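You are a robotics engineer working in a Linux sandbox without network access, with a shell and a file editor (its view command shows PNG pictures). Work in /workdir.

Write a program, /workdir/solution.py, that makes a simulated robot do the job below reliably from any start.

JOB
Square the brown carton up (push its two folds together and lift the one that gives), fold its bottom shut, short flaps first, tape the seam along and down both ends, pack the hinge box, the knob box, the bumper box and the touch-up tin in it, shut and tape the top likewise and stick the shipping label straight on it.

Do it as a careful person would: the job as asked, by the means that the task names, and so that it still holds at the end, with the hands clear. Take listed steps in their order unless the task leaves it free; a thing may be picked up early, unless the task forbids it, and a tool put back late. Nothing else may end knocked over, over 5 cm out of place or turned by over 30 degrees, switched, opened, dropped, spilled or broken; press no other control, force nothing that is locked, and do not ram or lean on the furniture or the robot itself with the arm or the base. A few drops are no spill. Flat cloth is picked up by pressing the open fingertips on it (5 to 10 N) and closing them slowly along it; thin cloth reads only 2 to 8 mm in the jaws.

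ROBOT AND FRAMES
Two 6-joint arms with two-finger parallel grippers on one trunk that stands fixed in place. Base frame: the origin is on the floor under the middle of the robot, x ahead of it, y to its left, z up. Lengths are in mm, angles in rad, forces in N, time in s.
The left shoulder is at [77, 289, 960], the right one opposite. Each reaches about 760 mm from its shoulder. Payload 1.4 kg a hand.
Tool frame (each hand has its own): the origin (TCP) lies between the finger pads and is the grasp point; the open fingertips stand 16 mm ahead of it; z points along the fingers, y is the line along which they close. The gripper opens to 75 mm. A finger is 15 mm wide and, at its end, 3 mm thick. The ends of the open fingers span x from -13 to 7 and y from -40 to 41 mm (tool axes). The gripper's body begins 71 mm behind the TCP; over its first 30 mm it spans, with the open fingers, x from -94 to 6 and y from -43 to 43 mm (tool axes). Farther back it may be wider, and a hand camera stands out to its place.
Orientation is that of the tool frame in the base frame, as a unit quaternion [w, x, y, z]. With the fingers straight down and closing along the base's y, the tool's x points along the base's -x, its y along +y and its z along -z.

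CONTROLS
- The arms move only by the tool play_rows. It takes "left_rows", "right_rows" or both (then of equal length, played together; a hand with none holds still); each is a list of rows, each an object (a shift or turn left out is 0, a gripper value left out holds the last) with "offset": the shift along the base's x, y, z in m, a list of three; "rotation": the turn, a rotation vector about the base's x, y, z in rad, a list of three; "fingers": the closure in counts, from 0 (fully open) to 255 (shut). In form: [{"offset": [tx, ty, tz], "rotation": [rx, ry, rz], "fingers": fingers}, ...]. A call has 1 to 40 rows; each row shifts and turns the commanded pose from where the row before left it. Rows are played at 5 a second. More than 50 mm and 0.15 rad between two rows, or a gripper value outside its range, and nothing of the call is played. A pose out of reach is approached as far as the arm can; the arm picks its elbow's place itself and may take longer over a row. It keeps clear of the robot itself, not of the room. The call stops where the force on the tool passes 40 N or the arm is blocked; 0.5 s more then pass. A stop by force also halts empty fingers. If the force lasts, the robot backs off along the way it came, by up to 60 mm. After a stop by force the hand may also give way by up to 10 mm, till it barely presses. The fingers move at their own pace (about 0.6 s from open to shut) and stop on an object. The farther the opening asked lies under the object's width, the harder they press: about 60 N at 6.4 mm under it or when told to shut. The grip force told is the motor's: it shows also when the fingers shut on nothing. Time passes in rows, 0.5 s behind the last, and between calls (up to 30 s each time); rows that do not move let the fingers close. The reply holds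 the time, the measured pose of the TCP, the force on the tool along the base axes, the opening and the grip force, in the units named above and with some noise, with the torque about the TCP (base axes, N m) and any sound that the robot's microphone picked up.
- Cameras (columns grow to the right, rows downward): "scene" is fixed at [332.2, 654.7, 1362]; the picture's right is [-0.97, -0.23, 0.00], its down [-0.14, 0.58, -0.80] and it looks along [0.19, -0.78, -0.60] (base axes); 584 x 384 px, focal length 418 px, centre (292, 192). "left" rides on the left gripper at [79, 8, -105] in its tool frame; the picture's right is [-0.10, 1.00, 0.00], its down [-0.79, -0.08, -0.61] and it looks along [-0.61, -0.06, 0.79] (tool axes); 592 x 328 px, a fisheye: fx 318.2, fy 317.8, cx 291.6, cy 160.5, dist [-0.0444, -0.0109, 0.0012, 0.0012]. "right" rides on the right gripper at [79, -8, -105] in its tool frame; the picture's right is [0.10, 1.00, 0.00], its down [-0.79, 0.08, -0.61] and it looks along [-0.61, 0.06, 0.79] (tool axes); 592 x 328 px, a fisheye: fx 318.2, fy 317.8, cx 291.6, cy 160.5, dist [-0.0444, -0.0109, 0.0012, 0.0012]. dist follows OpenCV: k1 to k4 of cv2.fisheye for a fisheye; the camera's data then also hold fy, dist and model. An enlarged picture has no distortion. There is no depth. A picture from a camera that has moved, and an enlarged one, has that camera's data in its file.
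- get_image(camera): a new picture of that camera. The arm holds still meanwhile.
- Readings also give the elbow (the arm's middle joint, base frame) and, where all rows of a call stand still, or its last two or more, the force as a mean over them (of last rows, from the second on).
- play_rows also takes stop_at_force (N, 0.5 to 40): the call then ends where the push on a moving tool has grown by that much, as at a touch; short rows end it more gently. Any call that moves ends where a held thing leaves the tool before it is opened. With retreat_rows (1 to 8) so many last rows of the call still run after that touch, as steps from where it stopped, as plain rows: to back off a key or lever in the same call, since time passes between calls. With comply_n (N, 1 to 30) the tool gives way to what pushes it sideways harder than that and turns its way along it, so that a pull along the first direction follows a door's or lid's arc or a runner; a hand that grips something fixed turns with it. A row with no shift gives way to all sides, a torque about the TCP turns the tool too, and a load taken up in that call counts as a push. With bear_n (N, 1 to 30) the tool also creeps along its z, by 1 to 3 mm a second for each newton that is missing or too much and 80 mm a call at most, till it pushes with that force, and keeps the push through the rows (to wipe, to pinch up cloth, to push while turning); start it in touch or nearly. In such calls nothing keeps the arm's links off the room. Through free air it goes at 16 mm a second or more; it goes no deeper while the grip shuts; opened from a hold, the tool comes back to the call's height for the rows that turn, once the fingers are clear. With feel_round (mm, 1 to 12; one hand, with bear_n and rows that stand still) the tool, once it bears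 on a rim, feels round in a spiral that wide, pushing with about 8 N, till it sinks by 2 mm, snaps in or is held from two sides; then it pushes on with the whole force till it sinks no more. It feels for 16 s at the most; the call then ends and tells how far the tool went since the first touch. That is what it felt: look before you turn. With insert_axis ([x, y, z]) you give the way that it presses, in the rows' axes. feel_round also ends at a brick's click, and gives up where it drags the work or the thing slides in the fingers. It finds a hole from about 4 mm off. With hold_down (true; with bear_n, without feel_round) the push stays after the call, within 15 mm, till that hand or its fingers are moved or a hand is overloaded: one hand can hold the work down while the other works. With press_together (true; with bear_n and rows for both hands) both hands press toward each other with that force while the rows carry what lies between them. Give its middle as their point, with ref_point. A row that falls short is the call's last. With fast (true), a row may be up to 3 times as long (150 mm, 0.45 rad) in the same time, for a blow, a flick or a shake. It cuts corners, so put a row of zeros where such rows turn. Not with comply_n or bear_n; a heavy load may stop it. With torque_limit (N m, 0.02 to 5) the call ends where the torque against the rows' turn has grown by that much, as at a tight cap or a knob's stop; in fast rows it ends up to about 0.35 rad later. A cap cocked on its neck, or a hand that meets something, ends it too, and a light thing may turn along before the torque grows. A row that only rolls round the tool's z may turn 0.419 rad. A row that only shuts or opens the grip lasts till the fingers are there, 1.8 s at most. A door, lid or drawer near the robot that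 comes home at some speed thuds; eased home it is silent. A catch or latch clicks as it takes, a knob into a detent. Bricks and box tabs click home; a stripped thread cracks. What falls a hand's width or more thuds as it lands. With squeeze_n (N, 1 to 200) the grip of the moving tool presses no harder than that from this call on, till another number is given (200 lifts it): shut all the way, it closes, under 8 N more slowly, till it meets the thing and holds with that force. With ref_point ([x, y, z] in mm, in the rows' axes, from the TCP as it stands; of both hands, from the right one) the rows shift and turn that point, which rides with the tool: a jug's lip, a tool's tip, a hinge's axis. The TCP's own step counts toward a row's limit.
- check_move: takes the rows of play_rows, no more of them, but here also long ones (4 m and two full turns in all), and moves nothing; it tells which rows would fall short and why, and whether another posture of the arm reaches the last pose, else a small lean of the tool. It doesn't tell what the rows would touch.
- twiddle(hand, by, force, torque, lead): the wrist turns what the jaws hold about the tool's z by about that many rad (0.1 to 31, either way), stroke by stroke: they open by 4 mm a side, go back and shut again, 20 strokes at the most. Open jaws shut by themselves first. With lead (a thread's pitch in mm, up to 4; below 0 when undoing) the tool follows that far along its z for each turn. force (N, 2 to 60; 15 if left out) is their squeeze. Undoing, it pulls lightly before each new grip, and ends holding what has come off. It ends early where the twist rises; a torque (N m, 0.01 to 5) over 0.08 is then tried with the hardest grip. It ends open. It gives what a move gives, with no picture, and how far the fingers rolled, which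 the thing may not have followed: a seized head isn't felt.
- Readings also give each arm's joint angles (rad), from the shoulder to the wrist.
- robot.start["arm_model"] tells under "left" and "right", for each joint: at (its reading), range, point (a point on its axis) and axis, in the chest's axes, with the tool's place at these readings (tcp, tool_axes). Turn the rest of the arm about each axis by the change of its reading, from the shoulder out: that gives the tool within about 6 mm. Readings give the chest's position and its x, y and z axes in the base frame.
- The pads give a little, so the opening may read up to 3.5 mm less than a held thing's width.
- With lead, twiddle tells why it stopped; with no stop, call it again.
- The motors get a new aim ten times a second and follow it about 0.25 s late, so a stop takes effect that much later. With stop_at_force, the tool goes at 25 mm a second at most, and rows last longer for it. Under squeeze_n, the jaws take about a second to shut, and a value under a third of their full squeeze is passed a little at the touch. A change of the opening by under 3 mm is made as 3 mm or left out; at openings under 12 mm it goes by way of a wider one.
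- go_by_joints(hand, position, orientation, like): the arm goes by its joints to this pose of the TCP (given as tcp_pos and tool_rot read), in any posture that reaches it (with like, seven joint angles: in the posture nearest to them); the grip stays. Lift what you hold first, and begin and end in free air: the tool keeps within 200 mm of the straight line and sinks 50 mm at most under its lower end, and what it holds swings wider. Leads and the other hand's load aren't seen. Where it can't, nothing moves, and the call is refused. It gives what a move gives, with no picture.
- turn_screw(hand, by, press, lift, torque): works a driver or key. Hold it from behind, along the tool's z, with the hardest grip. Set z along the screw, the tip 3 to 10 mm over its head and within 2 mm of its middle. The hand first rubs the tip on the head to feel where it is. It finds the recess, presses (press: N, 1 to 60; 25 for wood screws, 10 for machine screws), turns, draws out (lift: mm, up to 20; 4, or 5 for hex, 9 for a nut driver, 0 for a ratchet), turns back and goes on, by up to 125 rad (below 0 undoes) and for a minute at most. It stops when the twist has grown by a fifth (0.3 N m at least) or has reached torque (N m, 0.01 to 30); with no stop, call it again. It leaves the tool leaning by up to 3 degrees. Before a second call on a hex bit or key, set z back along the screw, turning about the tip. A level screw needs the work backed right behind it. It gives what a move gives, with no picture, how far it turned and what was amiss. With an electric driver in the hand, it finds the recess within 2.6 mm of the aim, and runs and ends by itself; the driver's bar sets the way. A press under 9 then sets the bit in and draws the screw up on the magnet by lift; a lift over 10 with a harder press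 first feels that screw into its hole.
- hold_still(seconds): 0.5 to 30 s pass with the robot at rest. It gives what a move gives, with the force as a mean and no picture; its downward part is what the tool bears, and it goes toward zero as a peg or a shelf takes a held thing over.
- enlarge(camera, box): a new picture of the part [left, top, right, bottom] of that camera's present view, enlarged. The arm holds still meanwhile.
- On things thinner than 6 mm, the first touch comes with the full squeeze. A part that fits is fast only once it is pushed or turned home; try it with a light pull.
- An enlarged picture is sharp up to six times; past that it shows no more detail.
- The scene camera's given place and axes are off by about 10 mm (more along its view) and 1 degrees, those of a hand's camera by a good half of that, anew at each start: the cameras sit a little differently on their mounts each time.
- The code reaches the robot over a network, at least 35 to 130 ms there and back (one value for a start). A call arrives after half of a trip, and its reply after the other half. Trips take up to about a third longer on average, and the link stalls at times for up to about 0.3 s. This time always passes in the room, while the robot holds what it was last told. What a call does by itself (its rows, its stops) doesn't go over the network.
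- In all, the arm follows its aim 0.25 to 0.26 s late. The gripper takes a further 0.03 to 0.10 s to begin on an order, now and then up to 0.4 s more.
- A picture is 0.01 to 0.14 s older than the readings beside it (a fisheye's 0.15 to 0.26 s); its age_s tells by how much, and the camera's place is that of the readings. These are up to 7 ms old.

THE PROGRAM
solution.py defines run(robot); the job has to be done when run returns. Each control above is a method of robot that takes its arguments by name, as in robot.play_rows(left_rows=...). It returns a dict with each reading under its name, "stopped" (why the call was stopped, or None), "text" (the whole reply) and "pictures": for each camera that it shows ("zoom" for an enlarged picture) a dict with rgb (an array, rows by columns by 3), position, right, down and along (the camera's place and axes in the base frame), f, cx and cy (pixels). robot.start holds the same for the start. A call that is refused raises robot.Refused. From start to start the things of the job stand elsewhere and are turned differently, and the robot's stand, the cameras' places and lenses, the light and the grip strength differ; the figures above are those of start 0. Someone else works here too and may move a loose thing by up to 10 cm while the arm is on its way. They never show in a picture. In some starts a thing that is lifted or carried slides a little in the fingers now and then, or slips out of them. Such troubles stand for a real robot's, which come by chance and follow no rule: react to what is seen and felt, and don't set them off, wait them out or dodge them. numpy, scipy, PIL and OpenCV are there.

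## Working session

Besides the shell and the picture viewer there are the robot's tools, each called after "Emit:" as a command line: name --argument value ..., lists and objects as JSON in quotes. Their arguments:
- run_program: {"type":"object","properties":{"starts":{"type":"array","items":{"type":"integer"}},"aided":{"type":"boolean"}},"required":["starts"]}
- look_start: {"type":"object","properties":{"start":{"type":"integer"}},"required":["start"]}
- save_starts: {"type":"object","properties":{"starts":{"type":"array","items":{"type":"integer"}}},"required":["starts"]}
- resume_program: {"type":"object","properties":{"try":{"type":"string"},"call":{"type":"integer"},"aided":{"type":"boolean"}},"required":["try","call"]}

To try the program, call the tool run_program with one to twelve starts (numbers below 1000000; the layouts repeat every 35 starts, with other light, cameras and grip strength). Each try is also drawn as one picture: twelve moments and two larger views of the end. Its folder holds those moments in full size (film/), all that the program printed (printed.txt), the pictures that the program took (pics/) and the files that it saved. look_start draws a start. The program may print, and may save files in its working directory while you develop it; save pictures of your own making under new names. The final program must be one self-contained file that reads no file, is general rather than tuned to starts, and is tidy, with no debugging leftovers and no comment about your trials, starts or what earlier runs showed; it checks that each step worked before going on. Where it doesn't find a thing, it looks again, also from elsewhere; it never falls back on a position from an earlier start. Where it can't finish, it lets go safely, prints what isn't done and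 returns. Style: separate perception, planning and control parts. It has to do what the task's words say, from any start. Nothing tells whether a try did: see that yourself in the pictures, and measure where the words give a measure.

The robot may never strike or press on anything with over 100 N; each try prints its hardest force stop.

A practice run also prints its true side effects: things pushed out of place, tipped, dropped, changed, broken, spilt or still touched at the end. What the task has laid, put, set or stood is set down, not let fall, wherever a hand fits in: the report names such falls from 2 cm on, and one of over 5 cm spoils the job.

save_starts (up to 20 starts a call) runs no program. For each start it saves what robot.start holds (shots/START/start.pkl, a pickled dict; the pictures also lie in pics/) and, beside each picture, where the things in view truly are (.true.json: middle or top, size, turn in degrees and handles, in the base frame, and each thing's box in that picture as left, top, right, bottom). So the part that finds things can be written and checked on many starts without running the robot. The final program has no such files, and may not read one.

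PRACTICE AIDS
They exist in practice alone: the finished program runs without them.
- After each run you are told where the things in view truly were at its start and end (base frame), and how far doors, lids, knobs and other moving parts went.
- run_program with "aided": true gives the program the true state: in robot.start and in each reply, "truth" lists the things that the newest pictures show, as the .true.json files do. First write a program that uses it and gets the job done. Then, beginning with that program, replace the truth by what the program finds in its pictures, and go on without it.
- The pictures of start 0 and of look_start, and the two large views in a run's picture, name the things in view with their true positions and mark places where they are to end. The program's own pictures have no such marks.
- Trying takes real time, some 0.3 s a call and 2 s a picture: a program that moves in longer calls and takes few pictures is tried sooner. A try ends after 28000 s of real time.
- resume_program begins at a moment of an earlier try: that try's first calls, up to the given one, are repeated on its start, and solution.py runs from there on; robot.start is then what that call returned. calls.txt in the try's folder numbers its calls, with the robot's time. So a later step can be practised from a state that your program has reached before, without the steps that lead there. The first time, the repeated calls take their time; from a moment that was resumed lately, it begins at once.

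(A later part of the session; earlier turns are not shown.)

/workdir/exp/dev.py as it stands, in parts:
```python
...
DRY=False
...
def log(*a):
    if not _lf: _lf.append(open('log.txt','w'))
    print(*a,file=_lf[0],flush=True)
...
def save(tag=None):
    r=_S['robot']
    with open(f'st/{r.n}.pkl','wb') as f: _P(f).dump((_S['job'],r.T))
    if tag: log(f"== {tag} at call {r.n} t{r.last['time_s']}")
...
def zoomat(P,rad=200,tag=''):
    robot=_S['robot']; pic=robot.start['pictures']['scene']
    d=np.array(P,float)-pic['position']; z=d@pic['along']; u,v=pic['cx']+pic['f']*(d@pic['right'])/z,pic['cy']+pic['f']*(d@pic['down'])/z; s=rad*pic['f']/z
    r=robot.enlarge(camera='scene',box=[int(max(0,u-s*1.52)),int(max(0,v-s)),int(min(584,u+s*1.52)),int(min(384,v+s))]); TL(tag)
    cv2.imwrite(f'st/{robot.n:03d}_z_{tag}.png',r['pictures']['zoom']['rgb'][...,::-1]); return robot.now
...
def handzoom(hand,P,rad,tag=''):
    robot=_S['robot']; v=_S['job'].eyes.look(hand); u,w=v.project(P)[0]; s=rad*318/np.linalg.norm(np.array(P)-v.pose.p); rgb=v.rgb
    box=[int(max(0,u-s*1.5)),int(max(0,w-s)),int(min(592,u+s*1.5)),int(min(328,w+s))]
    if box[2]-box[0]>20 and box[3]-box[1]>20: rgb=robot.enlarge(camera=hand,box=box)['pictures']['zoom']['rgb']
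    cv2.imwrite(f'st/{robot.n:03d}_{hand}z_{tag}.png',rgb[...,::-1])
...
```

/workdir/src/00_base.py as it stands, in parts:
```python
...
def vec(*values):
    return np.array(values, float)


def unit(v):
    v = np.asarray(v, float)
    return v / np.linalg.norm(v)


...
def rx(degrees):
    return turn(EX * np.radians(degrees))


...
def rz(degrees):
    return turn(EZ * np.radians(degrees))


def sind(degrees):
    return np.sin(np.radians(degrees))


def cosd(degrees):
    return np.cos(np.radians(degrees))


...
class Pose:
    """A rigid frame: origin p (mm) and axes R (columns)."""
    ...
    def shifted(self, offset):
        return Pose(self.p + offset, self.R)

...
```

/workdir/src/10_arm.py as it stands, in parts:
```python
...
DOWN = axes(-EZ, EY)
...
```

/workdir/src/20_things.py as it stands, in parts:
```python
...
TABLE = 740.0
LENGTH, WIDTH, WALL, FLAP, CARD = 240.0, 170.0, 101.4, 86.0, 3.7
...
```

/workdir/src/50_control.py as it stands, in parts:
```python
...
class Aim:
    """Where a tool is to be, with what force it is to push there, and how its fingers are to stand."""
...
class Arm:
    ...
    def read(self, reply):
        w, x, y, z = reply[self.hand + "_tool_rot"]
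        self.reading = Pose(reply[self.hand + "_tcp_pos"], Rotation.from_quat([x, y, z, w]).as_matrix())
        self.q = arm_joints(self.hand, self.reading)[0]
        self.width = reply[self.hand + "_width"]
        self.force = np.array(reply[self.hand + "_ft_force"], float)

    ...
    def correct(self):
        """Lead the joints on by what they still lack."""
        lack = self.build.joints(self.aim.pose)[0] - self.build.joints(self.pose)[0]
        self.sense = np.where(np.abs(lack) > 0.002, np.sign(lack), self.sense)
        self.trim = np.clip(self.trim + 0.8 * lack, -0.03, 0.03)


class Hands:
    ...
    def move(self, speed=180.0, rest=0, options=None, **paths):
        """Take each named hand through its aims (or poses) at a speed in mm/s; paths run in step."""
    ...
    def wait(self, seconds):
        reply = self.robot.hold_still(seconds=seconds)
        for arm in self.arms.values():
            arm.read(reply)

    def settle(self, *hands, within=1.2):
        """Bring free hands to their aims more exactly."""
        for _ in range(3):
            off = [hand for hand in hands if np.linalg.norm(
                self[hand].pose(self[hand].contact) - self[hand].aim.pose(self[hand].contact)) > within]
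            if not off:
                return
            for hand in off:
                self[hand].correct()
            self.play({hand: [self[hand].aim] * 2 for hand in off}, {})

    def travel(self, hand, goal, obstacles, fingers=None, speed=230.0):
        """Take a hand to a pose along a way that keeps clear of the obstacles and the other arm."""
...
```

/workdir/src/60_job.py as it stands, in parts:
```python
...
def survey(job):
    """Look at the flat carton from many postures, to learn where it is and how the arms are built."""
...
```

View /workdir/v/a.png

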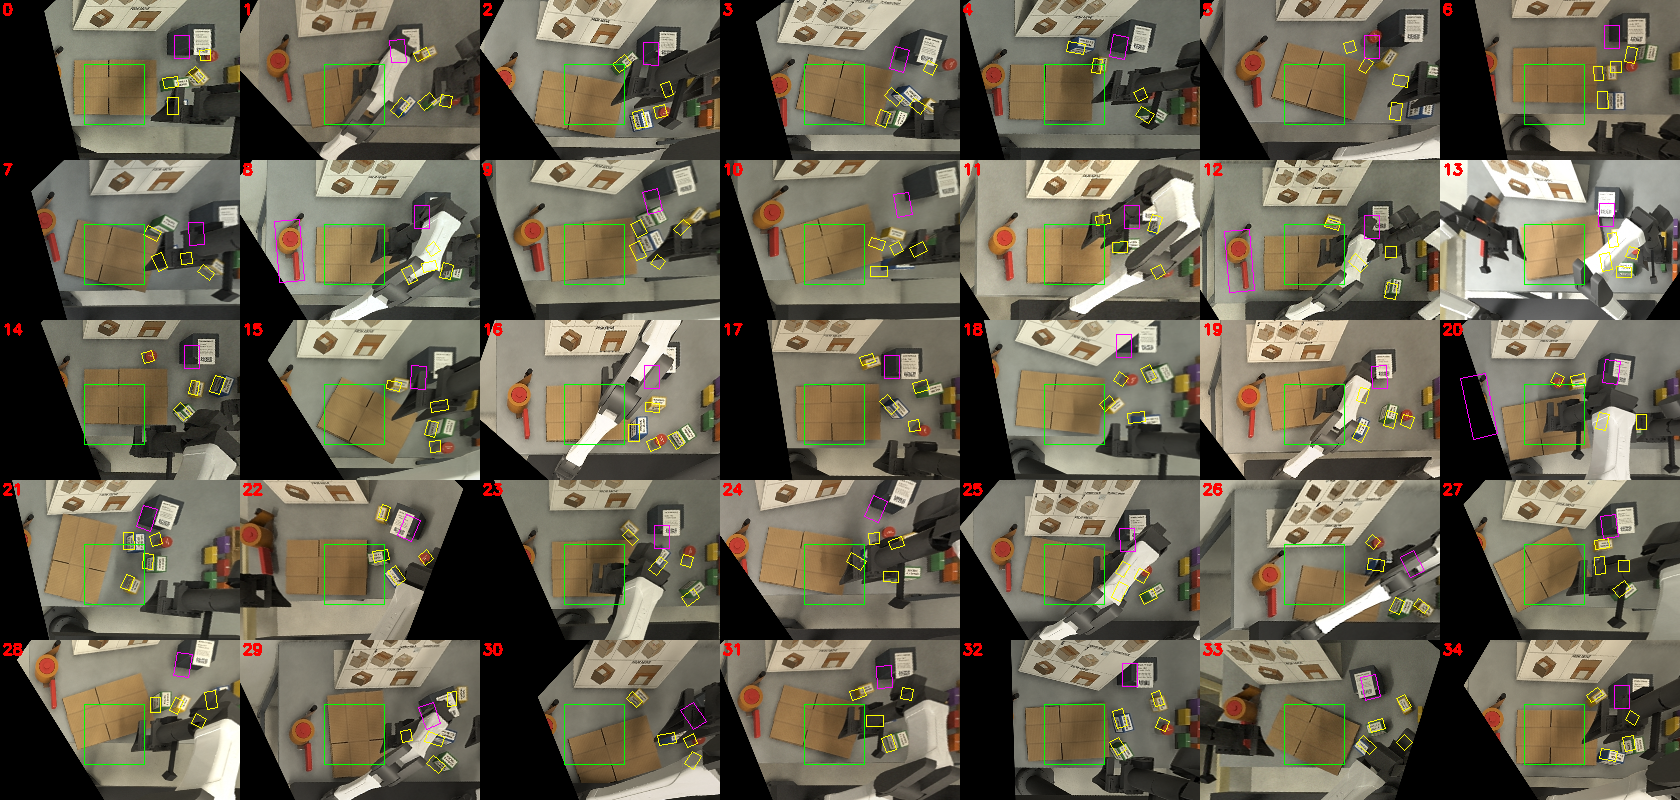

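```bash
cd /workdir
cat > exp/e13.py <<'E'
def main(robot,job,H):
    x,y,yaw=job.place; L=Pose((x,y,TABLE),rz(yaw+90))@Pose((0,120,CARD))
    Z=lambda t='': zoomat([430,50,830],230,t)
    def th():
        T=robot.now
        return T['left wall']['now'] if 'left wall' in T else 180-T['back wall']['now'] if 'back wall' in T else 0
    W=14; H.left.contact=vec(-1,-3,16); H.right.contact=vec(-1,W/2+3,16)
    def aim(h,P,R,F): return Aim(L@Pose(P,R)@Pose(-H[h].contact),L.R@vec(*F))
    def A(tilt,F=(0,0,0),dy=0,dz=0): return aim('left',(0,dy,6*sind(tilt)-CARD+dz),rx(-tilt)@DOWN,F)
    def K(a,tilt,F=(0,0,0),dy=0,dz=0): return aim('right',(0,-240-170*cosd(a)+dy,170*sind(a)+dz),rx(tilt)@DOWN,F)
    job.travel('left',A(25,dy=8,dz=100).pose,0); job.travel('right',K(2.1,30,dy=-8,dz=100).pose,W)
    H.move(left=A(25,dy=8,dz=12),right=K(2.1,30,dy=-8,dz=12),speed=120); H.settle('left','right')
    H.move(left=A(25,(0,0,-2),8),right=K(2.1,30,(0,0,-2),-8),speed=40,rest=2)
    H.move(left=A(25,(0,-2,-2)),right=K(2.1,30,(0,2,-1.5)),speed=30,rest=2)
    H.move(left=A(25,(0,-6,-4)),right=K(2.1,30,(0,7,-1)),speed=30,rest=2)
    handzoom('right',H.right.tip,30); handzoom('left',H.left.tip,30); Z()
    for f in (7,10,13,16,20,24):
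        H.move(left=A(25,(0,-f*.8,-4)),right=K(7,30,(0,f,0)),speed=40,rest=1); log('F',f,th())
        if th()>5: break
    def step(a):
        d=unit([0,240+170*cosd(a),-170*sind(a)]); f=5
        return A(np.interp(a,(30,60,108),(25,28,52)),(0,-3,-3)),K(a,np.interp(a,(10,90),(30,12)),f*d)
    for aa in ((15,25,35),(45,55,65),(75,85,95),(102,108)):
        s=[step(a) for a in aa]; H.move(left=[k[0] for k in s],right=[k[1] for k in s],speed=70); log('A',aa[-1],th())
    Z()
    if not DRY and th()<95: return
    H.move(right=K(110,12,(0,1,-7)),speed=60); save('pressed')
    H.move(left=[A(52,dy=50,dz=50),A(40,dy=190,dz=150)],speed=100); log('A',th())
    for aa in ((120,130),(138,146)):
        H.move(right=[K(a,12,(0,1,-5)) for a in aa],speed=60); log('A',aa[-1],th())
    Z()
    H.move(right=[K(a,12,(0,0,-f)) for a,f in ((135,3),(120,2),(105,1),(92,0))]+[K(90,12,dy=-30,dz=30)],speed=80); Z(); save('end')
E
./mk e13 026_start8 56
```

```text
TIGHT (81, 'right') -0.09 0.64 1.20 0.24 1.59 1.39 0.63 [421.  45. 927.]
TIGHT (82, 'right') -0.21 0.70 1.22 0.24 1.56 1.39 0.69 [420.  83. 919.]
TIGHT (84, 'right') -0.23 0.71 1.23 0.24 1.55 1.39 0.70 [420.  89. 917.]
TIGHT (85, 'left') -0.52 -0.65 1.29 0.26 2.05 1.04 -0.75 [412. 486. 904.]
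TIGHT (86, 'right') -0.37 0.77 1.30 0.24 1.47 1.40 0.77 [419. 140. 887.]
TIGHT (87, 'right') -0.46 0.81 1.36 0.24 1.40 1.41 0.81 [419. 171. 852.]
TIGHT (89, 'right') -0.44 0.81 1.35 0.24 1.41 1.41 0.80 [419. 164. 861.]
dry ok, rows 132
```

Emit:
resume_program --try "026_start8" --call 56 --aided true

```text
start 8: the program ran to its end; ended at 106 s after 20 calls; force stops 0; side effects: parcel back is still touched; parcel left is still touched; picture: runs/027_start8/film.png
truly, at the start (base frame, mm): brown carton middle [425.0, 155.0, 742.0], turned -90.0 degrees; hinge box middle [325.0, -199.0, 762.0], turned -158.0 degrees; brown carton inside top [380.0, 155.0, 828.0], turned -90.0 degrees; knob box middle [343.0, -383.0, 765.0], turned -12.0 degrees; bumper box middle [368.0, -297.0, 754.0], turned 104.0 degrees; touch-up tin middle [454.0, -314.0, 758.0], turned -143.0 degrees; shipping label middle [615.0, -260.0, 815.0], turned -90.0 degrees; brown carton front bottom flap middle [331.0, 155.0, 742.0], turned to 0.0 degrees (shut 90.0, open 0.0); brown carton left bottom flap middle [335.0, 190.0, 749.0], turned to 0.0 degrees (shut 90.0, open 0.0); brown carton back bottom flap middle [331.0, -15.0, 752.0], turned to 0.0 degrees (shut 90.0, open 0.0); brown carton left wall middle [425.0, 190.0, 749.0], turned to 2.0 degrees (shut 90.0, open 0.0); brown carton back wall middle [425.0, -15.0, 752.0], turned to 178.0 degrees (shut 90.0, open 0.0); brown carton front top flap middle [519.0, 155.0, 742.0], turned to 0.0 degrees (shut 90.0, open 0.0); brown carton left top flap middle [515.0, 190.0, 749.0], turned to 0.0 degrees (shut 90.0, open 0.0); brown carton back top flap middle [519.0, -15.0, 752.0], turned to 0.0 degrees (shut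 90.0, open 0.0); red tape gun middle [444.0, 402.0, 769.0], turned 5.0 degrees
truly, at the end (base frame, mm): brown carton middle [425.0, 163.0, 743.0], turned -90.0 degrees; hinge box middle [325.0, -199.0, 762.0], turned -158.0 degrees; brown carton inside top [380.0, 163.0, 829.0], turned -90.0 degrees; knob box middle [343.0, -383.0, 765.0], turned -12.0 degrees; bumper box middle [368.0, -297.0, 754.0], turned 104.0 degrees; touch-up tin middle [454.0, -314.0, 758.0], turned -143.0 degrees; shipping label middle [615.0, -260.0, 815.0], turned -90.0 degrees; brown carton left wall middle [425.0, 251.0, 824.0], turned to 66.8 degrees (shut 90.0, open 0.0); brown carton right wall middle [424.0, 7.0, 821.0], turned to 66.8 degrees (shut 90.0, open 0.0); brown carton left bottom flap middle [335.0, 251.0, 824.0], turned to 0.0 degrees (shut 90.0, open 0.0); brown carton left top flap middle [515.0, 251.0, 825.0], turned to 0.0 degrees (shut 90.0, open 0.0); red tape gun middle [444.0, 402.0, 769.0], turned 5.0 degrees; brown carton right top flap middle [514.0, 7.0, 821.0], turned to -0.0 degrees (shut 90.0, open 0.0); brown carton back wall middle [424.0, 95.0, 902.0], turned to 113.2 degrees (shut 90.0, open 0.0); brown carton right bottom flap middle [334.0, 8.0, 821.0], turned to -0.0 degrees (shut 90.0, open 0.0); brown carton front bottom flap middle [331.0, 164.0, 743.0], turned to 0.2 degrees (shut 90.0, open 0.0)
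truly, parts that move: brown carton front bottom flap turns from 90 (shut) to 0 (open) degrees: 0 at the start, 0 to 0.2 on the way, 0.2 at the end; brown carton left bottom flap turns from 90 (shut) to 0 (open) degrees: 0 at the start, 0 to 0 on the way, 0 at the end; brown carton back bottom flap turns from 90 (shut) to 0 (open) degrees: 0 at the start, 0 to 0 on the way, 0 at the end; brown carton left wall turns from 90 (shut) to 0 (open) degrees: 2 at the start, 2 to 66.8 on the way, 66.8 at the end; brown carton back wall turns from 90 (shut) to 0 (open) degrees: 178 at the start, 113.2 to 178 on the way, 113.2 at the end; brown carton front top flap turns from 90 (shut) to 0 (open) degrees: 0 at the start, 0 to 0 on the way, 0 at the end; brown carton left top flap turns from 90 (shut) to 0 (open) degrees: 0 at the start, 0 to 0 on the way, 0 at the end; brown carton back top flap turns from 90 (shut) to 0 (open) degrees: 0 at the start, 0 to 0 on the way, 0 at the end
```

```bash
cd /workdir && ./last . 3 0.8
```

```text
runs/027_start8/
#57 t84.5 l aim [417.3 291.5 842.5] err [-1.4 -0.2 -6.4] [ 0.1  0.7 -0.2] F [-4.8 -0.5  0.5] w 0.0
#58 t86.9 r aim [ 425.9 -134.3  849.9] err [-4.3  1.9 -6.1] [-0.3  1.  -0. ] F [-5.5 -0.7 -0.9] w 14.2
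#59 t88.3 l aim [417.3 291.5 754.5] err [-10.   -2.3  -4.1] [-0.4  1.4 -0. ] F [-0.2  0.6  1.4] w 0.0
#59 t88.3 r aim [ 425.9 -134.3  761.9] err [-9.8  1.6 -4.3] [-0.   2.  -0.2] F [ 0.6 -1.2  1.5] w 14.2
#60 t89.5 l aim [417.3 291.5 754.5] err [7.7 1.3 1.9] [ 0.4 -0.9 -0.1] F [-5.3 -1.2  1.7] w 0.0
#60 t89.5 r aim [ 425.9 -134.3  761.9] err [10.8 -1.8  5.5] [ 0.5 -2.3  0.2] F [-0.1  0.2 -1.9] w 14.2
#61 t90.7 l aim [417.3 291.5 754.5] err [-3.  -0.4 -2.1] [-0.2  0.3 -0. ] F [ 7.2  0.3 -2.4] w 0.0
#61 t90.7 r aim [ 425.9 -134.3  761.9] err [-6.1 -2.6 -4.7] [-0.4  1.2 -0.1] F [ 0.8 -0.6  1.4] w 14.2
#62 t92.0 l aim [417.3 291.5 754.5] err [3.1 0.7 1.3] [-0.  -0.7  0.1] F [ 0.1 -0.5 -3.1] w 0.0
#62 t92.0 r aim [ 425.9 -134.3  761.9] err [6.4 2.6 3.2] [ 0.2 -0.9 -0.1] F [ 0.3 -0.6 -3.7] w 14.2
#63 t93.4 l aim [417.3 291.5 742.5] err [ 2.5  1.1 -3. ] [-0.1 -0.1  0.1] F [1.1 0.  3.5] w 0.0
#63 t93.4 r aim [ 425.9 -134.3  749.9] err [5.2 3.  1.5] [ 0.2 -0.6 -0.3] F [ 1.5 -2.7  6. ] w 13.9
#64 t94.8 l aim [417.4 283.5 742.5] err [ 2.  -3.4 -2.3] [-0.7 -0.5 -0.1] F [ 3.4  1.4 -1.9] w 0.0
#64 t94.8 r aim [ 425.7 -126.3  749.9] err [ 5.9 -6.3  1.2] [-0.  -0.2 -1.2] F [-1.8 -7.3  7.1] w 14.2
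#65 t96.3 l aim [417.4 283.5 742.5] err [ 1.5 -3.8 -2.7] [-0.8 -0.4  0.1] F [ 5.6  6.9 -0.5] w 0.0
#65 t96.3 r aim [ 425.7 -126.3  749.9] err [ 6.  -3.4  0.5] [-0.1 -0.3 -0.9] F [ -4.  -11.3   6.9] w 13.9
  T#72  FBF=0 LBF=0 RBF=-0 LTF=0 RTF=-0 BW=178 LW=2 RW=2 C=[425.0, 153.0, 742.0] yaw -90.0 tilt 0
#73 t100.2 l aim [417.4 283.5 742.5] err [ 1.5 -4.  -2.5] [-0.7 -0.4  0.1] F [ 4.6  6.6 -0.2] w 0.0
#73 t100.2 r aim [ 425.7 -125.1  764.4] err [ 5.9 -3.2  3.7] [-0.6 -0.9 -0.6] F [-0.6 -8.7 -2.6] w 13.3
F 7 2.0
#74 t101.3 l aim [417.4 283.5 742.5] err [ 1.  -3.7 -2.6] [-0.7 -0.3  0.1] F [ 4.2  8.6 -1.5] w 0.0
#74 t101.3 r aim [ 425.7 -125.1  764.4] err [ 5.9 -3.5  3.7] [-0.6 -0.9 -0.6] F [  0.3 -11.4  -2. ] w 13.3
F 10 5.3
#75 t103.5 l aim [417.4 283.5 742.6] err [-0.3 -3.9 -2.7] [-0.1 -0.2  0. ] F [-1.9  2.3  2.1] w 0.0
#75 t103.5 r aim [425.1 -95.6 841.2] err [  6.3 -19.5  -4.3] [-4.2 -1.2 -0.5] F [ -1.  -10.6  -1.9] w 13.3
A 35 11.2
#76 t106.0 l aim [417.4 283.5 743. ] err [ 0.   6.7 -3.7] [ 2.1  0.  -0.2] F [-6.   2.1  2. ] w 0.0
#76 t106.0 r aim [423.7 -28.2 897.8] err [ 4.  12.5  2.6] [ 2.  -1.5  0.5] F [-7.8 -6.4 -0.3] w 13.9
A 65 66.8
ERROR s + [aims[-1]] * rest for hand, aims in rows.items()}, options or {})
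           ~~~~~~~~~^^^^^^^^^^^^^^^^^^^^^^^^^^^^^^^^^^^^^^^^^^^^^^^^^^^^^^^^^^^^^^^^^^^^^^^^^^^^^^^^
  File "solution.py", line 869, in play
    ok=_play(self,aims,options); r=self.robot
  File "solution.py", line 716, in play
    commands = {hand: self[hand].command_for(aim) for hand, aim in zip(aims, together)}
                      ~~~~~~~~~~~~~~~~~~~~~~^^^^^
  File "solution.py", line 663, in command_for
    q = self.joints_for(aim.pose)
  File "solution.py", line 658, in joints_for
    raise Failure(f"the {self.hand} hand cannot reach {pose.p.round()}")
<run_path>.Failure: the right hand cannot reach [422.  25. 926.]
```

View /workdir/v/a.png

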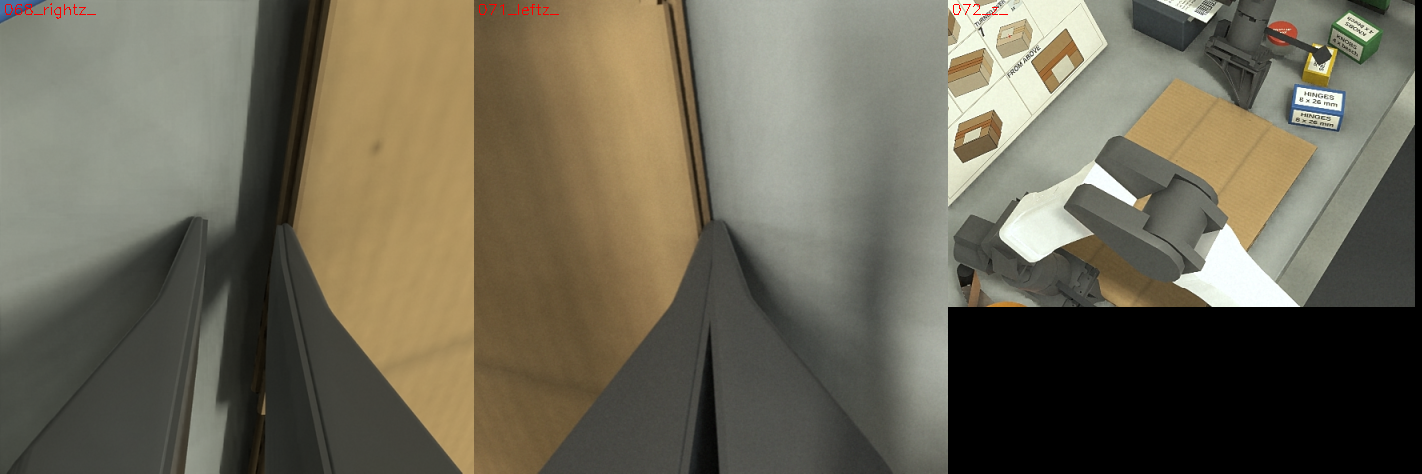

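```bash
cd /workdir && python3 - <<'E'
s=open('src/50_control.py').read()
s=s.replace('''        self.sense = np.where(np.abs(lack) > 0.002, np.sign(lack), self.sense)
        self.trim = np.clip(self.trim + 0.8 * lack, -0.03, 0.03)''','''        self.trim = np.clip(self.trim + 0.9 * lack * (self.sense == np.sign(lack)), -0.03, 0.03)
        self.sense = np.where(np.abs(lack) > 0.002, np.sign(lack), self.sense)''')
s=s.replace('''within=1.2):
        """Bring free hands to their aims more exactly."""
''','''within=1.5):
        """Bring free hands to their aims more exactly."""
        self.wait(0.5)
''')
open('src/50_control.py','w').write(s)
s=open('exp/e13.py').read()
s=s.replace("def aim(h,P,R,F): return Aim(L@Pose(P,R)@Pose(-H[h].contact),L.R@vec(*F))","S=[0]\n    def aim(h,P,R,F): return Aim(L.shifted([0,-S[0],0])@Pose(P,R)@Pose(-H[h].contact),L.R@vec(*F))")
s=s.replace("    handzoom('right',H.right.tip,30); handzoom('left',H.left.tip,30); Z()","    Z()")
s=s.replace("f=5\n","f=np.interp(a,(12,35),(11,4)); S[0]=np.interp(a,(50,105),(0,125))\n").replace("(0,-3,-3)),K","(0,-f*.8,np.interp(a,(30,50),(-3,-.5)))),K")
s=s.replace("((15,25,35),(45,55,65),(75,85,95),(102,108))","((12,),(18,),(25,35),(45,55,65),(75,85,95),(102,108))").replace("A(40,dy=190,dz=150)","A(10,dy=190,dz=170)")
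open('exp/e13.py','w').write(s)
E
./mk e13 026_start8 56
```

```text
TIGHT (84, 'right') 0.08 0.65 1.13 0.66 1.24 1.39 0.64 [419.  46. 852.]
dry ok, rows 125
```

Emit:
resume_program --try "026_start8" --call 56 --aided true

```text
start 8: the program ran to its end; ended at 109 s after 21 calls; force stops 2, the hardest at 40 N; side effects: parcel right is still touched; parcel back is still touched; parcel left is still touched; picture: runs/028_start8/film.png
truly, at the start (base frame, mm): brown carton middle [425.0, 155.0, 742.0], turned -90.0 degrees; hinge box middle [325.0, -199.0, 762.0], turned -158.0 degrees; brown carton inside top [380.0, 155.0, 828.0], turned -90.0 degrees; knob box middle [343.0, -383.0, 765.0], turned -12.0 degrees; bumper box middle [368.0, -297.0, 754.0], turned 104.0 degrees; touch-up tin middle [454.0, -314.0, 758.0], turned -143.0 degrees; shipping label middle [615.0, -260.0, 815.0], turned -90.0 degrees; brown carton front bottom flap middle [331.0, 155.0, 742.0], turned to 0.0 degrees (shut 90.0, open 0.0); brown carton left bottom flap middle [335.0, 190.0, 749.0], turned to 0.0 degrees (shut 90.0, open 0.0); brown carton back bottom flap middle [331.0, -15.0, 752.0], turned to 0.0 degrees (shut 90.0, open 0.0); brown carton left wall middle [425.0, 190.0, 749.0], turned to 2.0 degrees (shut 90.0, open 0.0); brown carton back wall middle [425.0, -15.0, 752.0], turned to 178.0 degrees (shut 90.0, open 0.0); brown carton front top flap middle [519.0, 155.0, 742.0], turned to 0.0 degrees (shut 90.0, open 0.0); brown carton left top flap middle [515.0, 190.0, 749.0], turned to 0.0 degrees (shut 90.0, open 0.0); brown carton back top flap middle [519.0, -15.0, 752.0], turned to 0.0 degrees (shut 90.0, open 0.0); red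 tape gun middle [444.0, 402.0, 769.0], turned 5.0 degrees
truly, at the end (base frame, mm): brown carton middle [429.0, 99.0, 742.0], turned -91.0 degrees; hinge box middle [325.0, -199.0, 762.0], turned -158.0 degrees; brown carton inside top [384.0, 100.0, 829.0], turned -91.0 degrees; knob box middle [343.0, -383.0, 765.0], turned -12.0 degrees; bumper box middle [368.0, -297.0, 754.0], turned 104.0 degrees; touch-up tin middle [454.0, -314.0, 758.0], turned -143.0 degrees; shipping label middle [615.0, -260.0, 815.0], turned -90.0 degrees; brown carton left wall middle [431.0, 206.0, 829.0], turned to 79.9 degrees (shut 90.0, open 0.0); brown carton right wall middle [426.0, -38.0, 827.0], turned to 79.9 degrees (shut 90.0, open 0.0); brown carton left bottom flap middle [341.0, 207.0, 828.0], turned to 0.0 degrees (shut 90.0, open 0.0); brown carton left top flap middle [521.0, 204.0, 829.0], turned to 0.0 degrees (shut 90.0, open 0.0); brown carton back wall middle [428.0, 69.0, 913.0], turned to 100.1 degrees (shut 90.0, open 0.0); brown carton right bottom flap middle [336.0, -36.0, 827.0], turned to -0.0 degrees (shut 90.0, open 0.0); brown carton right top flap middle [516.0, -40.0, 827.0], turned to -0.0 degrees (shut 90.0, open 0.0); brown carton front bottom flap middle [335.0, 101.0, 742.0], turned to 0.3 degrees (shut 90.0, open 0.0); brown carton back bottom flap middle [334.0, 71.0, 913.0], turned to 0.0 degrees (shut 90.0, open 0.0)
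truly, parts that move: brown carton front bottom flap turns from 90 (shut) to 0 (open) degrees: 0 at the start, 0 to 0.3 on the way, 0.3 at the end; brown carton left bottom flap turns from 90 (shut) to 0 (open) degrees: 0 at the start, 0 to 0 on the way, 0 at the end; brown carton back bottom flap turns from 90 (shut) to 0 (open) degrees: 0 at the start, 0 to 0 on the way, 0 at the end; brown carton left wall turns from 90 (shut) to 0 (open) degrees: 2 at the start, 2 to 79.9 on the way, 79.9 at the end; brown carton back wall turns from 90 (shut) to 0 (open) degrees: 178 at the start, 100.1 to 178 on the way, 100.1 at the end; brown carton front top flap turns from 90 (shut) to 0 (open) degrees: 0 at the start, 0 to 0 on the way, 0 at the end; brown carton left top flap turns from 90 (shut) to 0 (open) degrees: 0 at the start, 0 to 0 on the way, 0 at the end; brown carton back top flap turns from 90 (shut) to 0 (open) degrees: 0 at the start, 0 to 0 on the way, 0 at the end
```

```bash
cd /workdir && W=120 ./last . 3 0.8
```

```text
runs/028_start8/
#57 t84.5 l aim [417.3 291.5 842.5] err [-2.7 -0.4 -6.7] [ 0.1  0.7 -0.3] F [-5.3 -0.6  0.4] w 0.0
#58 t86.9 r aim [ 425.9 -134.3  849.9] err [-3.2  2.7 -4.5] [-0.3  0.8  0.3] F [-5.8 -0.7 -0.6] w 14.2
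#59 t88.3 l aim [417.3 291.5 754.5] err [-9.  -2.1 -3.8] [-0.5  1.7 -0.1] F [0.5 0.8 1.2] w 0.0
#59 t88.3 r aim [ 425.9 -134.3  761.9] err [-9.6  2.2 -4.7] [-0.   2.2 -0. ] F [ 0.7 -0.8  1.8] w 14.2
#61 t90.3 l aim [417.3 291.5 754.5] err [-2.2 -2.2 -2. ] [-0.4  0.3 -0.1] F [ 0.6 -0.4 -3.1] w 0.0
#61 t90.3 r aim [ 425.9 -134.3  761.9] err [-1.2  0.9  0.3] [ 0.2 -0.1  0.1] F [-0.6  0.9 -3.1] w 14.2
#62 t91.3 l aim [417.3 291.5 754.5] err [-0.6  0.6 -1.1] [ 0.4  0.2 -0.2] F [ 0.9 -0.2 -3.2] w 0.0
#62 t91.3 r aim [ 425.9 -134.3  761.9] err [ 0.6 -0.2 -2.5] [-0.2 -0.1  0.1] F [-7.7  0.7  0.7] w 14.2
#63 t92.3 r aim [ 425.9 -134.3  761.9] err [-0.8 -0.2 -0.9] [-0.1  0.5  0.1] F [ 5.5  0.5 -2.9] w 14.2
#64 t93.7 l aim [417.3 291.5 742.5] err [-0.1  4.2 -3.3] [1.1 0.1 0.1] F [0.7 0.  5.3] w 0.0
#64 t93.7 r aim [ 425.9 -134.3  749.9] err [ 0.2 -0.6  1.8] [ 0.6  0.4 -0.1] F [0.1 0.5 5.8] w 13.9
#65 t95.1 l aim [417.4 283.5 742.5] err [-0.   1.2 -2.4] [ 1.2  0.1 -0.4] F [ 5.5  3.9 -0.7] w 0.0
#65 t95.1 r aim [ 425.7 -126.3  749.9] err [ 1.1 -9.3  1.6] [ 0.4  1.1 -1.6] F [-3.9 -8.4  8.8] w 14.2
#66 t96.7 l aim [417.4 283.5 742.5] err [-1.7 -5.4 -2.6] [ 0.1  0.  -0.4] F [4.7 6.4 0.8] w 0.0
#66 t96.7 r aim [ 425.7 -126.3  749.9] err [ 2.2 -4.5  1.1] [ 0.4  0.8 -1.3] F [-3.4 -9.6  6.5] w 13.6
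  T#67  FBF=0 LBF=0 RBF=-0 FTF=0 LTF=0 BW=178 LW=2 RW=2 C=[425.0, 152.0, 743.0] yaw -90.0 tilt 0
#68 t98.0 l aim [417.4 283.5 742.5] err [-1.9 -5.4 -2.6] [ 0.1  0.  -0.4] F [2.2 5.2 1.5] w 0.0
#68 t98.0 r aim [ 425.7 -125.1  764.4] err [ 4.7 -5.1  1.3] [-0.1  0.4 -1.1] F [-0.6 -8.8 -2.7] w 13.3
F 7 2.0
#69 t99.2 l aim [417.4 283.5 742.5] err [-2.  -5.4 -2.8] [ 0.1 -0.  -0.4] F [4.3 8.6 0.8] w 0.0
#69 t99.2 r aim [ 425.7 -125.1  764.4] err [ 4.2 -5.6  0.9] [-0.4  0.3 -1. ] F [  1.4 -12.6  -3. ] w 13.0
F 10 2.0
#70 t100.4 l aim [417.4 283.5 742.5] err [-2.1 -4.8 -2.6] [ 0.1  0.1 -0.3] F [3.6 9.6 0.6] w 0.0
#70 t100.4 r aim [ 425.7 -125.1  764.4] err [ 4.2 -5.6  1.1] [-0.6  0.3 -0.9] F [ -0.5 -15.8  -3.2] w 12.8
F 13 7.4
#71 t101.4 l aim [417.4 283.5 742.5] err [-2.3 -4.7 -2.7] [ 0.2  0.2 -0.3] F [2.3 7.  0.1] w 0.0
#71 t101.4 r aim [ 425.7 -122.7  779. ] err [ 3.5 -5.4 -3.1] [-0.9 -0.  -0.4] F [ -0.9 -11.3  -2.7] w 13.3
A 12 10.9
#72 t102.3 l aim [417.4 283.5 742.5] err [-2.  -5.  -2.9] [ 0.2  0.  -0.3] F [ 4.   7.4 -1. ] w 0.0
#72 t102.3 r aim [ 425.6 -118.1  796.2] err [ 2.7 -4.9 -2.2] [-1.  -0.6 -0.1] F [ -1.3 -10.8  -1.4] w 13.3
A 18 17.3
#73 t103.9 l aim [417.4 283.5 742.6] err [-3.1 -1.2 -2.9] [ 0.5 -0.  -0.2] F [-2.8  1.6  1.5] w 0.0
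#73 t103.9 r aim [425.1 -95.6 841.2] err [ 3.6 -3.  -3.1] [-0.5 -0.4 -0.2] F [-0.7 -4.8 -3.7] w 13.9
A 35 32.0
#74 t105.9 l aim [417.4 249.5 743. ] err [ 0.1 35.7 -4.1] [5.  0.6 1.5] F [ 3.7 16.2  8.9] w 0.0
#74 t105.9 r aim [423.7 -62.3 897.8] err [ 2.1  3.6 -4.4] [ 0.6 -0.2  0.2] F [-8.1 -7.1 -2.7] w 13.9
A 65 48.8
  STOP 75 stopped in row 5 (left hand): the force on the tool passed its limit at 40 N (the readings are from after the 
  TEXT 75 stopped in row 5 (left hand): the force on the tool passed its limit at 40 N (the readings are from after the 
#75 t107.5 l aim [421.3 231.  741.3] err [0. 0. 0.] [0. 0. 0.] F [ 0.2 -1.   1.2] w 0.0
#75 t107.5 r aim [425.5 -51.3 907.6] err [0. 0. 0.] [0. 0. 0.] F [5.3 2.  2.2] w 13.9
A 95 75.3
  STOP 76 stopped in row 5 (left hand): the force on the tool passed its limit at 40 N (the readings are from after the 
  TEXT 76 stopped in row 5 (left hand): the force on the tool passed its limit at 40 N (the readings are from after the 
#76 t109.0 l aim [422.5 227.1 741. ] err [0. 0. 0.] [0. 0. 0.] F [-0.9  0.   0.7] w 0.0
#76 t109.0 r aim [425.9 -42.2 910.8] err [0. 0. 0.] [0. 0. 0.] F [ 1.6 -0.3  0.9] w 13.9
A 108 79.9
  T#77  BBF=0 FBF=0 LBF=0 RBF=-0 BTF=0 LTF=0 BW=100 LW=80 RW=80 C=[429.0, 99.0, 742.0] yaw -91.0 tilt 0
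```

View /workdir/v/a.png

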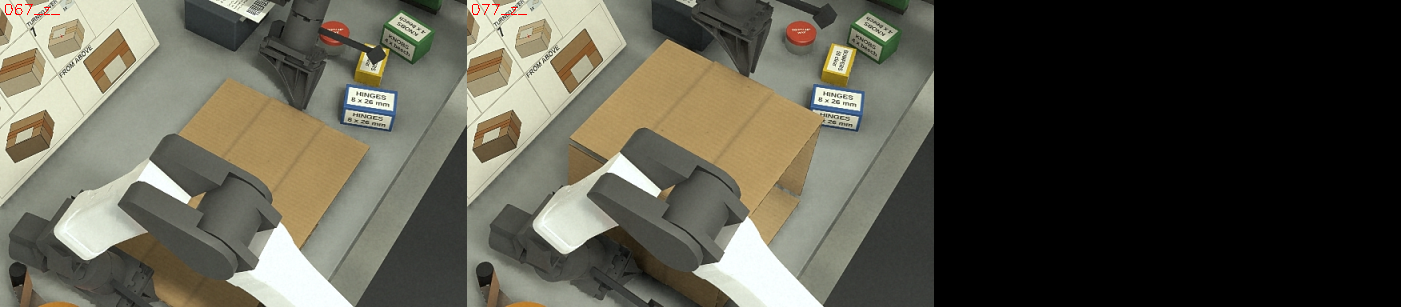

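```bash
cd /workdir
python3 - <<'E'
s=open('exp/e13.py').read()
a=s.index("    job.travel('left'"); b=s.index("    def step")
s=s[:a]+"    Z()\n"+s[b:]
s=s.replace("(0,-f*.8,np.interp(a,(30,50),(-3,-.5)))),K","(0,-f*.8,np.interp(a,(30,45),(-3,0))),dz=np.interp(a,(35,55),(0,10))),K").replace("(50,105),(0,125)","(55,105),(0,125)").replace("(12,),(18,),(25,35),","")
open('exp/e14.py','w').write(s)
E
./mk e14 028_start8 73
```

```text
TIGHT (82, 'right') 0.08 0.65 1.13 0.66 1.24 1.39 0.64 [419.  46. 852.]
dry ok, rows 58
```

Emit:
resume_program --try "028_start8" --call 73 --aided true

```text
start 8: the program ran to its end; ended at 121 s after 12 calls; force stops 0; side effects: none; picture: runs/029_start8/film.png
truly, at the start (base frame, mm): brown carton middle [425.0, 155.0, 742.0], turned -90.0 degrees; hinge box middle [325.0, -199.0, 762.0], turned -158.0 degrees; brown carton inside top [380.0, 155.0, 828.0], turned -90.0 degrees; knob box middle [343.0, -383.0, 765.0], turned -12.0 degrees; bumper box middle [368.0, -297.0, 754.0], turned 104.0 degrees; touch-up tin middle [454.0, -314.0, 758.0], turned -143.0 degrees; shipping label middle [615.0, -260.0, 815.0], turned -90.0 degrees; brown carton front bottom flap middle [331.0, 155.0, 742.0], turned to 0.0 degrees (shut 90.0, open 0.0); brown carton left bottom flap middle [335.0, 190.0, 749.0], turned to 0.0 degrees (shut 90.0, open 0.0); brown carton back bottom flap middle [331.0, -15.0, 752.0], turned to 0.0 degrees (shut 90.0, open 0.0); brown carton left wall middle [425.0, 190.0, 749.0], turned to 2.0 degrees (shut 90.0, open 0.0); brown carton back wall middle [425.0, -15.0, 752.0], turned to 178.0 degrees (shut 90.0, open 0.0); brown carton front top flap middle [519.0, 155.0, 742.0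], turned to 0.0 degrees (shut 90.0, open 0.0); brown carton left top flap middle [515.0, 190.0, 749.0], turned to 0.0 degrees (shut 90.0, open 0.0); brown carton back top flap middle [519.0, -15.0, 752.0], turned to 0.0 degrees (shut 90.0, open 0.0); red tape gun middle [444.0, 402.0, 769.0], turned 5.0 degrees
truly, at the end (base frame, mm): brown carton middle [422.0, 30.0, 742.0], turned -89.0 degrees; hinge box middle [325.0, -199.0, 762.0], turned -158.0 degrees; brown carton inside top [378.0, 29.0, 828.0], turned -89.0 degrees; knob box middle [343.0, -383.0, 765.0], turned -12.0 degrees; bumper box middle [368.0, -297.0, 754.0], turned 104.0 degrees; touch-up tin middle [454.0, -314.0, 758.0], turned -143.0 degrees; shipping label middle [615.0, -260.0, 815.0], turned -90.0 degrees; brown carton right wall middle [425.0, -102.0, 828.0], turned to 82.9 degrees (shut 90.0, open 0.0); brown carton back wall middle [423.0, 9.0, 914.0], turned to 97.1 degrees (shut 90.0, open 0.0); brown carton right bottom flap middle [335.0, -104.0, 828.0], turned to -0.0 degrees (shut 90.0, open 0.0); brown carton right top flap middle [515.0, -101.0, 828.0], turned to -0.0 degrees (shut 90.0, open 0.0); brown carton back bottom flap middle [329.0, 7.0, 914.0], turned to 0.0 degrees (shut 90.0, open 0.0); red tape gun middle [444.0, 402.0, 769.0], turned 5.0 degrees; brown carton back top flap middle [516.0, 11.0, 914.0], turned to 0.0 degrees (shut 90.0, open 0.0); brown carton left wall middle [420.0, 141.0, 828.0], turned to 82.9 degrees (shut 90.0, open 0.0); brown carton left top flap middle [510.0, 143.0, 828.0], turned to 0.0 degrees (shut 90.0, open 0.0)
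truly, parts that move: brown carton front bottom flap turns from 90 (shut) to 0 (open) degrees: 0 at the start, 0 to 0.2 on the way, 0.2 at the end; brown carton left bottom flap turns from 90 (shut) to 0 (open) degrees: 0 at the start, 0 to 0 on the way, 0 at the end; brown carton back bottom flap turns from 90 (shut) to 0 (open) degrees: 0 at the start, 0 to 0 on the way, 0 at the end; brown carton left wall turns from 90 (shut) to 0 (open) degrees: 2 at the start, 2 to 115.4 on the way, 82.9 at the end; brown carton back wall turns from 90 (shut) to 0 (open) degrees: 178 at the start, 45 to 178 on the way, 97.1 at the end; brown carton front top flap turns from 90 (shut) to 0 (open) degrees: 0 at the start, 0 to 0 on the way, 0 at the end; brown carton left top flap turns from 90 (shut) to 0 (open) degrees: 0 at the start, 0 to 0 on the way, 0 at the end; brown carton back top flap turns from 90 (shut) to 0 (open) degrees: 0 at the start, 0 to 0 on the way, 0 at the end
```

```bash
cd /workdir && W=120 ./last . 4 0.7
```

```text
runs/029_start8/
  T#74  FBF=0 LBF=0 RBF=-0 FTF=0 LTF=0 BW=148 LW=32 RW=32 C=[425.0, 157.0, 744.0] yaw -90.0 tilt 0
#75 t106.2 l aim [417.4 258.5 753. ] err [-2.1  4.9 -4.3] [ 1.4  0.3 -0.4] F [ 6.4  5.1 -3.3] w 0.0
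#75 t106.2 r aim [423.7 -53.2 897.8] err [ 4.1  3.9 -1.1] [ 0.9 -0.4 -0.1] F [-8.2 -6.3 -0.2] w 13.9
A 65 66.3
#76 t108.0 l aim [417.4 183.5 754.3] err [-4.5 -1.1 -6.1] [ 1.1  0.5 -0.5] F [-0.7  1.6  2.2] w 0.0
#76 t108.0 r aim [422.  -41.6 913.1] err [ 2.3 10.8  0.4] [ 2.3 -0.2  0.3] F [-9.8 -6.4 -1.3] w 14.2
A 95 100.3
#77 t109.2 l aim [417.4 158.5 754.7] err [-4.8 -0.9 -7.1] [ 1.   0.7 -0.7] F [0.7 2.2 1.6] w 0.0
#77 t109.2 r aim [421.2 -28.9 905.4] err [ 2.1 13.2 -1.3] [ 1.7 -0.1  0.7] F [-10.1  -5.7   0.2] w 14.2
A 108 113.7
  T#78  BBF=0 FBF=0 LBF=0 RBF=-0 LTF=0 RTF=-0 BW=66 LW=114 RW=114 C=[422.0, 33.0, 748.0] yaw -89.0 tilt 3
#79 t110.3 r aim [421.1 -23.3 903.4] err [ 2.7  9.2 -0.2] [ 1.6 -0.4  0.5] F [-5.9 -2.2  3.5] w 14.2
== pressed at call 79 t110.3
#80 t113.7 l aim [413.6 348.5 911. ] err [ 2.3 -1.3  1.3] [-0.2 -1.   0.1] F [ 1.2 -0.1 -3.1] w 0.0
A 113.2
#81 t115.5 r aim [420.1  27.8 873.9] err [ 2.4 11.8 -6.7] [ 1.7 -0.1  0.3] F [-8.7 -5.3  0.3] w 14.2
A 130 135.0
#82 t116.9 r aim [419.4  59.5 838.8] err [  8.3 -13.   29.7] [ 0.5 -1.  -0.6] F [ -6.2 -11.6  13.7] w 13.9
A 146 135.0
  T#83  BBF=0 FBF=0 RBF=-0 BTF=0 FTF=0 RTF=-0 BW=45 RW=135 C=[423.0, 36.0, 742.0] yaw -89.0 tilt 0
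#84 t120.7 r aim [ 422.9 -111.4  943.7] err [ 2.8 -2.2  1.1] [ 0.1 -0.2 -0.4] F [-1.2  0.4 -2.6] w 14.2
  T#85  BBF=0 LBF=0 RBF=-0 BTF=0 LTF=0 BW=97 LW=83 RW=83 C=[422.0, 30.0, 742.0] yaw -89.0 tilt 0
== end at call 85 t120.7
```

View /workdir/v/a.png

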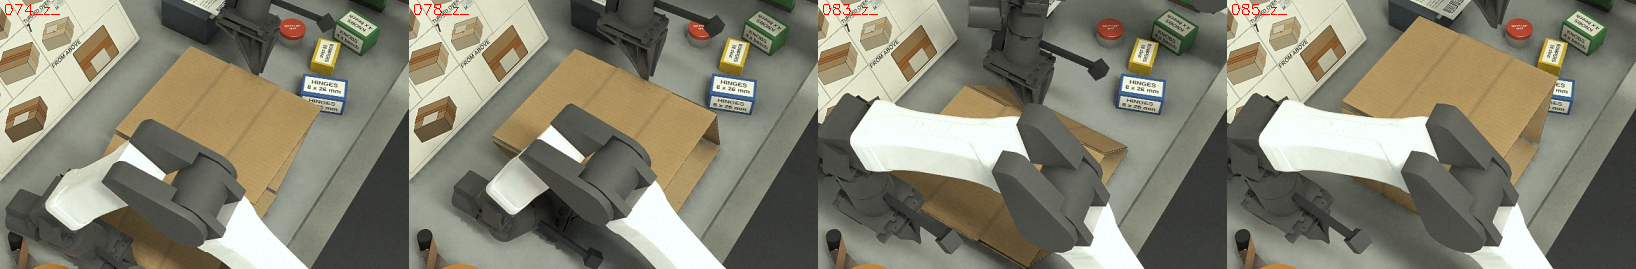

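```bash
cd /workdir && python3 - <<'E'
s=open('exp/e14.py').read()
a=s.index("    def step")
s=s[:a]+'''    S[0]=125
    def free(tag):
        H.move(right=[K(a,12,(0,0,-f)) for a,f in ((120,2),(105,1),(92,0))]+[K(90,12,dy=-35,dz=0)],speed=80); log(tag,th()); H.wait(3); log('after 3',th())
    H.wait(6); log('held',th()); free('F1'); H.wait(15); log('after 18',th()); save('end')
'''
open('exp/e15.py','w').write(s)
E
./mk e15 029_start8 81
```

```text
dry ok, rows 11
```

Emit:
resume_program --try "029_start8" --call 81 --aided true

```text
start 8: the program ran to its end; ended at 144 s after 5 calls; force stops 0; side effects: none; picture: runs/030_start8/film.png
truly, at the start (base frame, mm): brown carton middle [425.0, 155.0, 742.0], turned -90.0 degrees; hinge box middle [325.0, -199.0, 762.0], turned -158.0 degrees; brown carton inside top [380.0, 155.0, 828.0], turned -90.0 degrees; knob box middle [343.0, -383.0, 765.0], turned -12.0 degrees; bumper box middle [368.0, -297.0, 754.0], turned 104.0 degrees; touch-up tin middle [454.0, -314.0, 758.0], turned -143.0 degrees; shipping label middle [615.0, -260.0, 815.0], turned -90.0 degrees; brown carton front bottom flap middle [331.0, 155.0, 742.0], turned to 0.0 degrees (shut 90.0, open 0.0); brown carton left bottom flap middle [335.0, 190.0, 749.0], turned to 0.0 degrees (shut 90.0, open 0.0); brown carton back bottom flap middle [331.0, -15.0, 752.0], turned to 0.0 degrees (shut 90.0, open 0.0); brown carton left wall middle [425.0, 190.0, 749.0], turned to 2.0 degrees (shut 90.0, open 0.0); brown carton back wall middle [425.0, -15.0, 752.0], turned to 178.0 degrees (shut 90.0, open 0.0); brown carton front top flap middle [519.0, 155.0, 742.0], turned to 0.0 degrees (shut 90.0, open 0.0); brown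 carton left top flap middle [515.0, 190.0, 749.0], turned to 0.0 degrees (shut 90.0, open 0.0); brown carton back top flap middle [519.0, -15.0, 752.0], turned to 0.0 degrees (shut 90.0, open 0.0); red tape gun middle [444.0, 402.0, 769.0], turned 5.0 degrees
truly, at the end (base frame, mm): brown carton middle [422.0, 23.0, 742.0], turned -89.0 degrees; hinge box middle [325.0, -199.0, 762.0], turned -158.0 degrees; brown carton inside top [378.0, 22.0, 828.0], turned -89.0 degrees; knob box middle [343.0, -383.0, 765.0], turned -12.0 degrees; bumper box middle [368.0, -297.0, 754.0], turned 104.0 degrees; touch-up tin middle [454.0, -314.0, 758.0], turned -143.0 degrees; shipping label middle [615.0, -260.0, 815.0], turned -90.0 degrees; brown carton right wall middle [425.0, -97.0, 829.0], turned to 91.2 degrees (shut 90.0, open 0.0); brown carton right bottom flap middle [335.0, -99.0, 829.0], turned to -0.0 degrees (shut 90.0, open 0.0); brown carton right top flap middle [515.0, -95.0, 829.0], turned to -0.0 degrees (shut 90.0, open 0.0); brown carton back wall middle [422.0, 26.0, 915.0], turned to 88.8 degrees (shut 90.0, open 0.0); red tape gun middle [444.0, 402.0, 769.0], turned 5.0 degrees; brown carton back bottom flap middle [328.0, 24.0, 915.0], turned to 0.0 degrees (shut 90.0, open 0.0); brown carton back top flap middle [516.0, 29.0, 915.0], turned to 0.0 degrees (shut 90.0, open 0.0); brown carton left wall middle [419.0, 146.0, 829.0], turned to 91.2 degrees (shut 90.0, open 0.0); brown carton left top flap middle [509.0, 149.0, 829.0], turned to -0.0 degrees (shut 90.0, open 0.0)
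truly, parts that move: brown carton front bottom flap turns from 90 (shut) to 0 (open) degrees: 0 at the start, 0 to 0.2 on the way, 0.1 at the end; brown carton left bottom flap turns from 90 (shut) to 0 (open) degrees: 0 at the start, 0 to 0 on the way, 0 at the end; brown carton back bottom flap turns from 90 (shut) to 0 (open) degrees: 0 at the start, 0 to 0 on the way, 0 at the end; brown carton left wall turns from 90 (shut) to 0 (open) degrees: 2 at the start, 2 to 135 on the way, 91.2 at the end; brown carton back wall turns from 90 (shut) to 0 (open) degrees: 178 at the start, 45 to 178 on the way, 88.8 at the end; brown carton front top flap turns from 90 (shut) to 0 (open) degrees: 0 at the start, 0 to 0 on the way, 0 at the end; brown carton left top flap turns from 90 (shut) to 0 (open) degrees: 0 at the start, 0 to 0 on the way, -0 at the end; brown carton back top flap turns from 90 (shut) to 0 (open) degrees: 0 at the start, 0 to 0 on the way, 0 at the end
```

```bash
cd /workdir && W=120 ./last . 4 0.7
```

```text
runs/030_start8/
  T#82  BBF=0 FBF=0 RBF=-0 BTF=0 RTF=-0 BW=45 LW=135 RW=135 C=[423.0, 29.0, 742.0] yaw -89.0 tilt 0
held 135.0
#84 t124.9 r aim [ 423.  -116.4  913.7] err [ 4.9 -2.3 -0.5] [-0.  -0.4 -0.4] F [8.3 3.4 1.2] w 14.2
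F1 91.7
after 3 91.2
after 18 91.2
== end at call 86 t144.1
```

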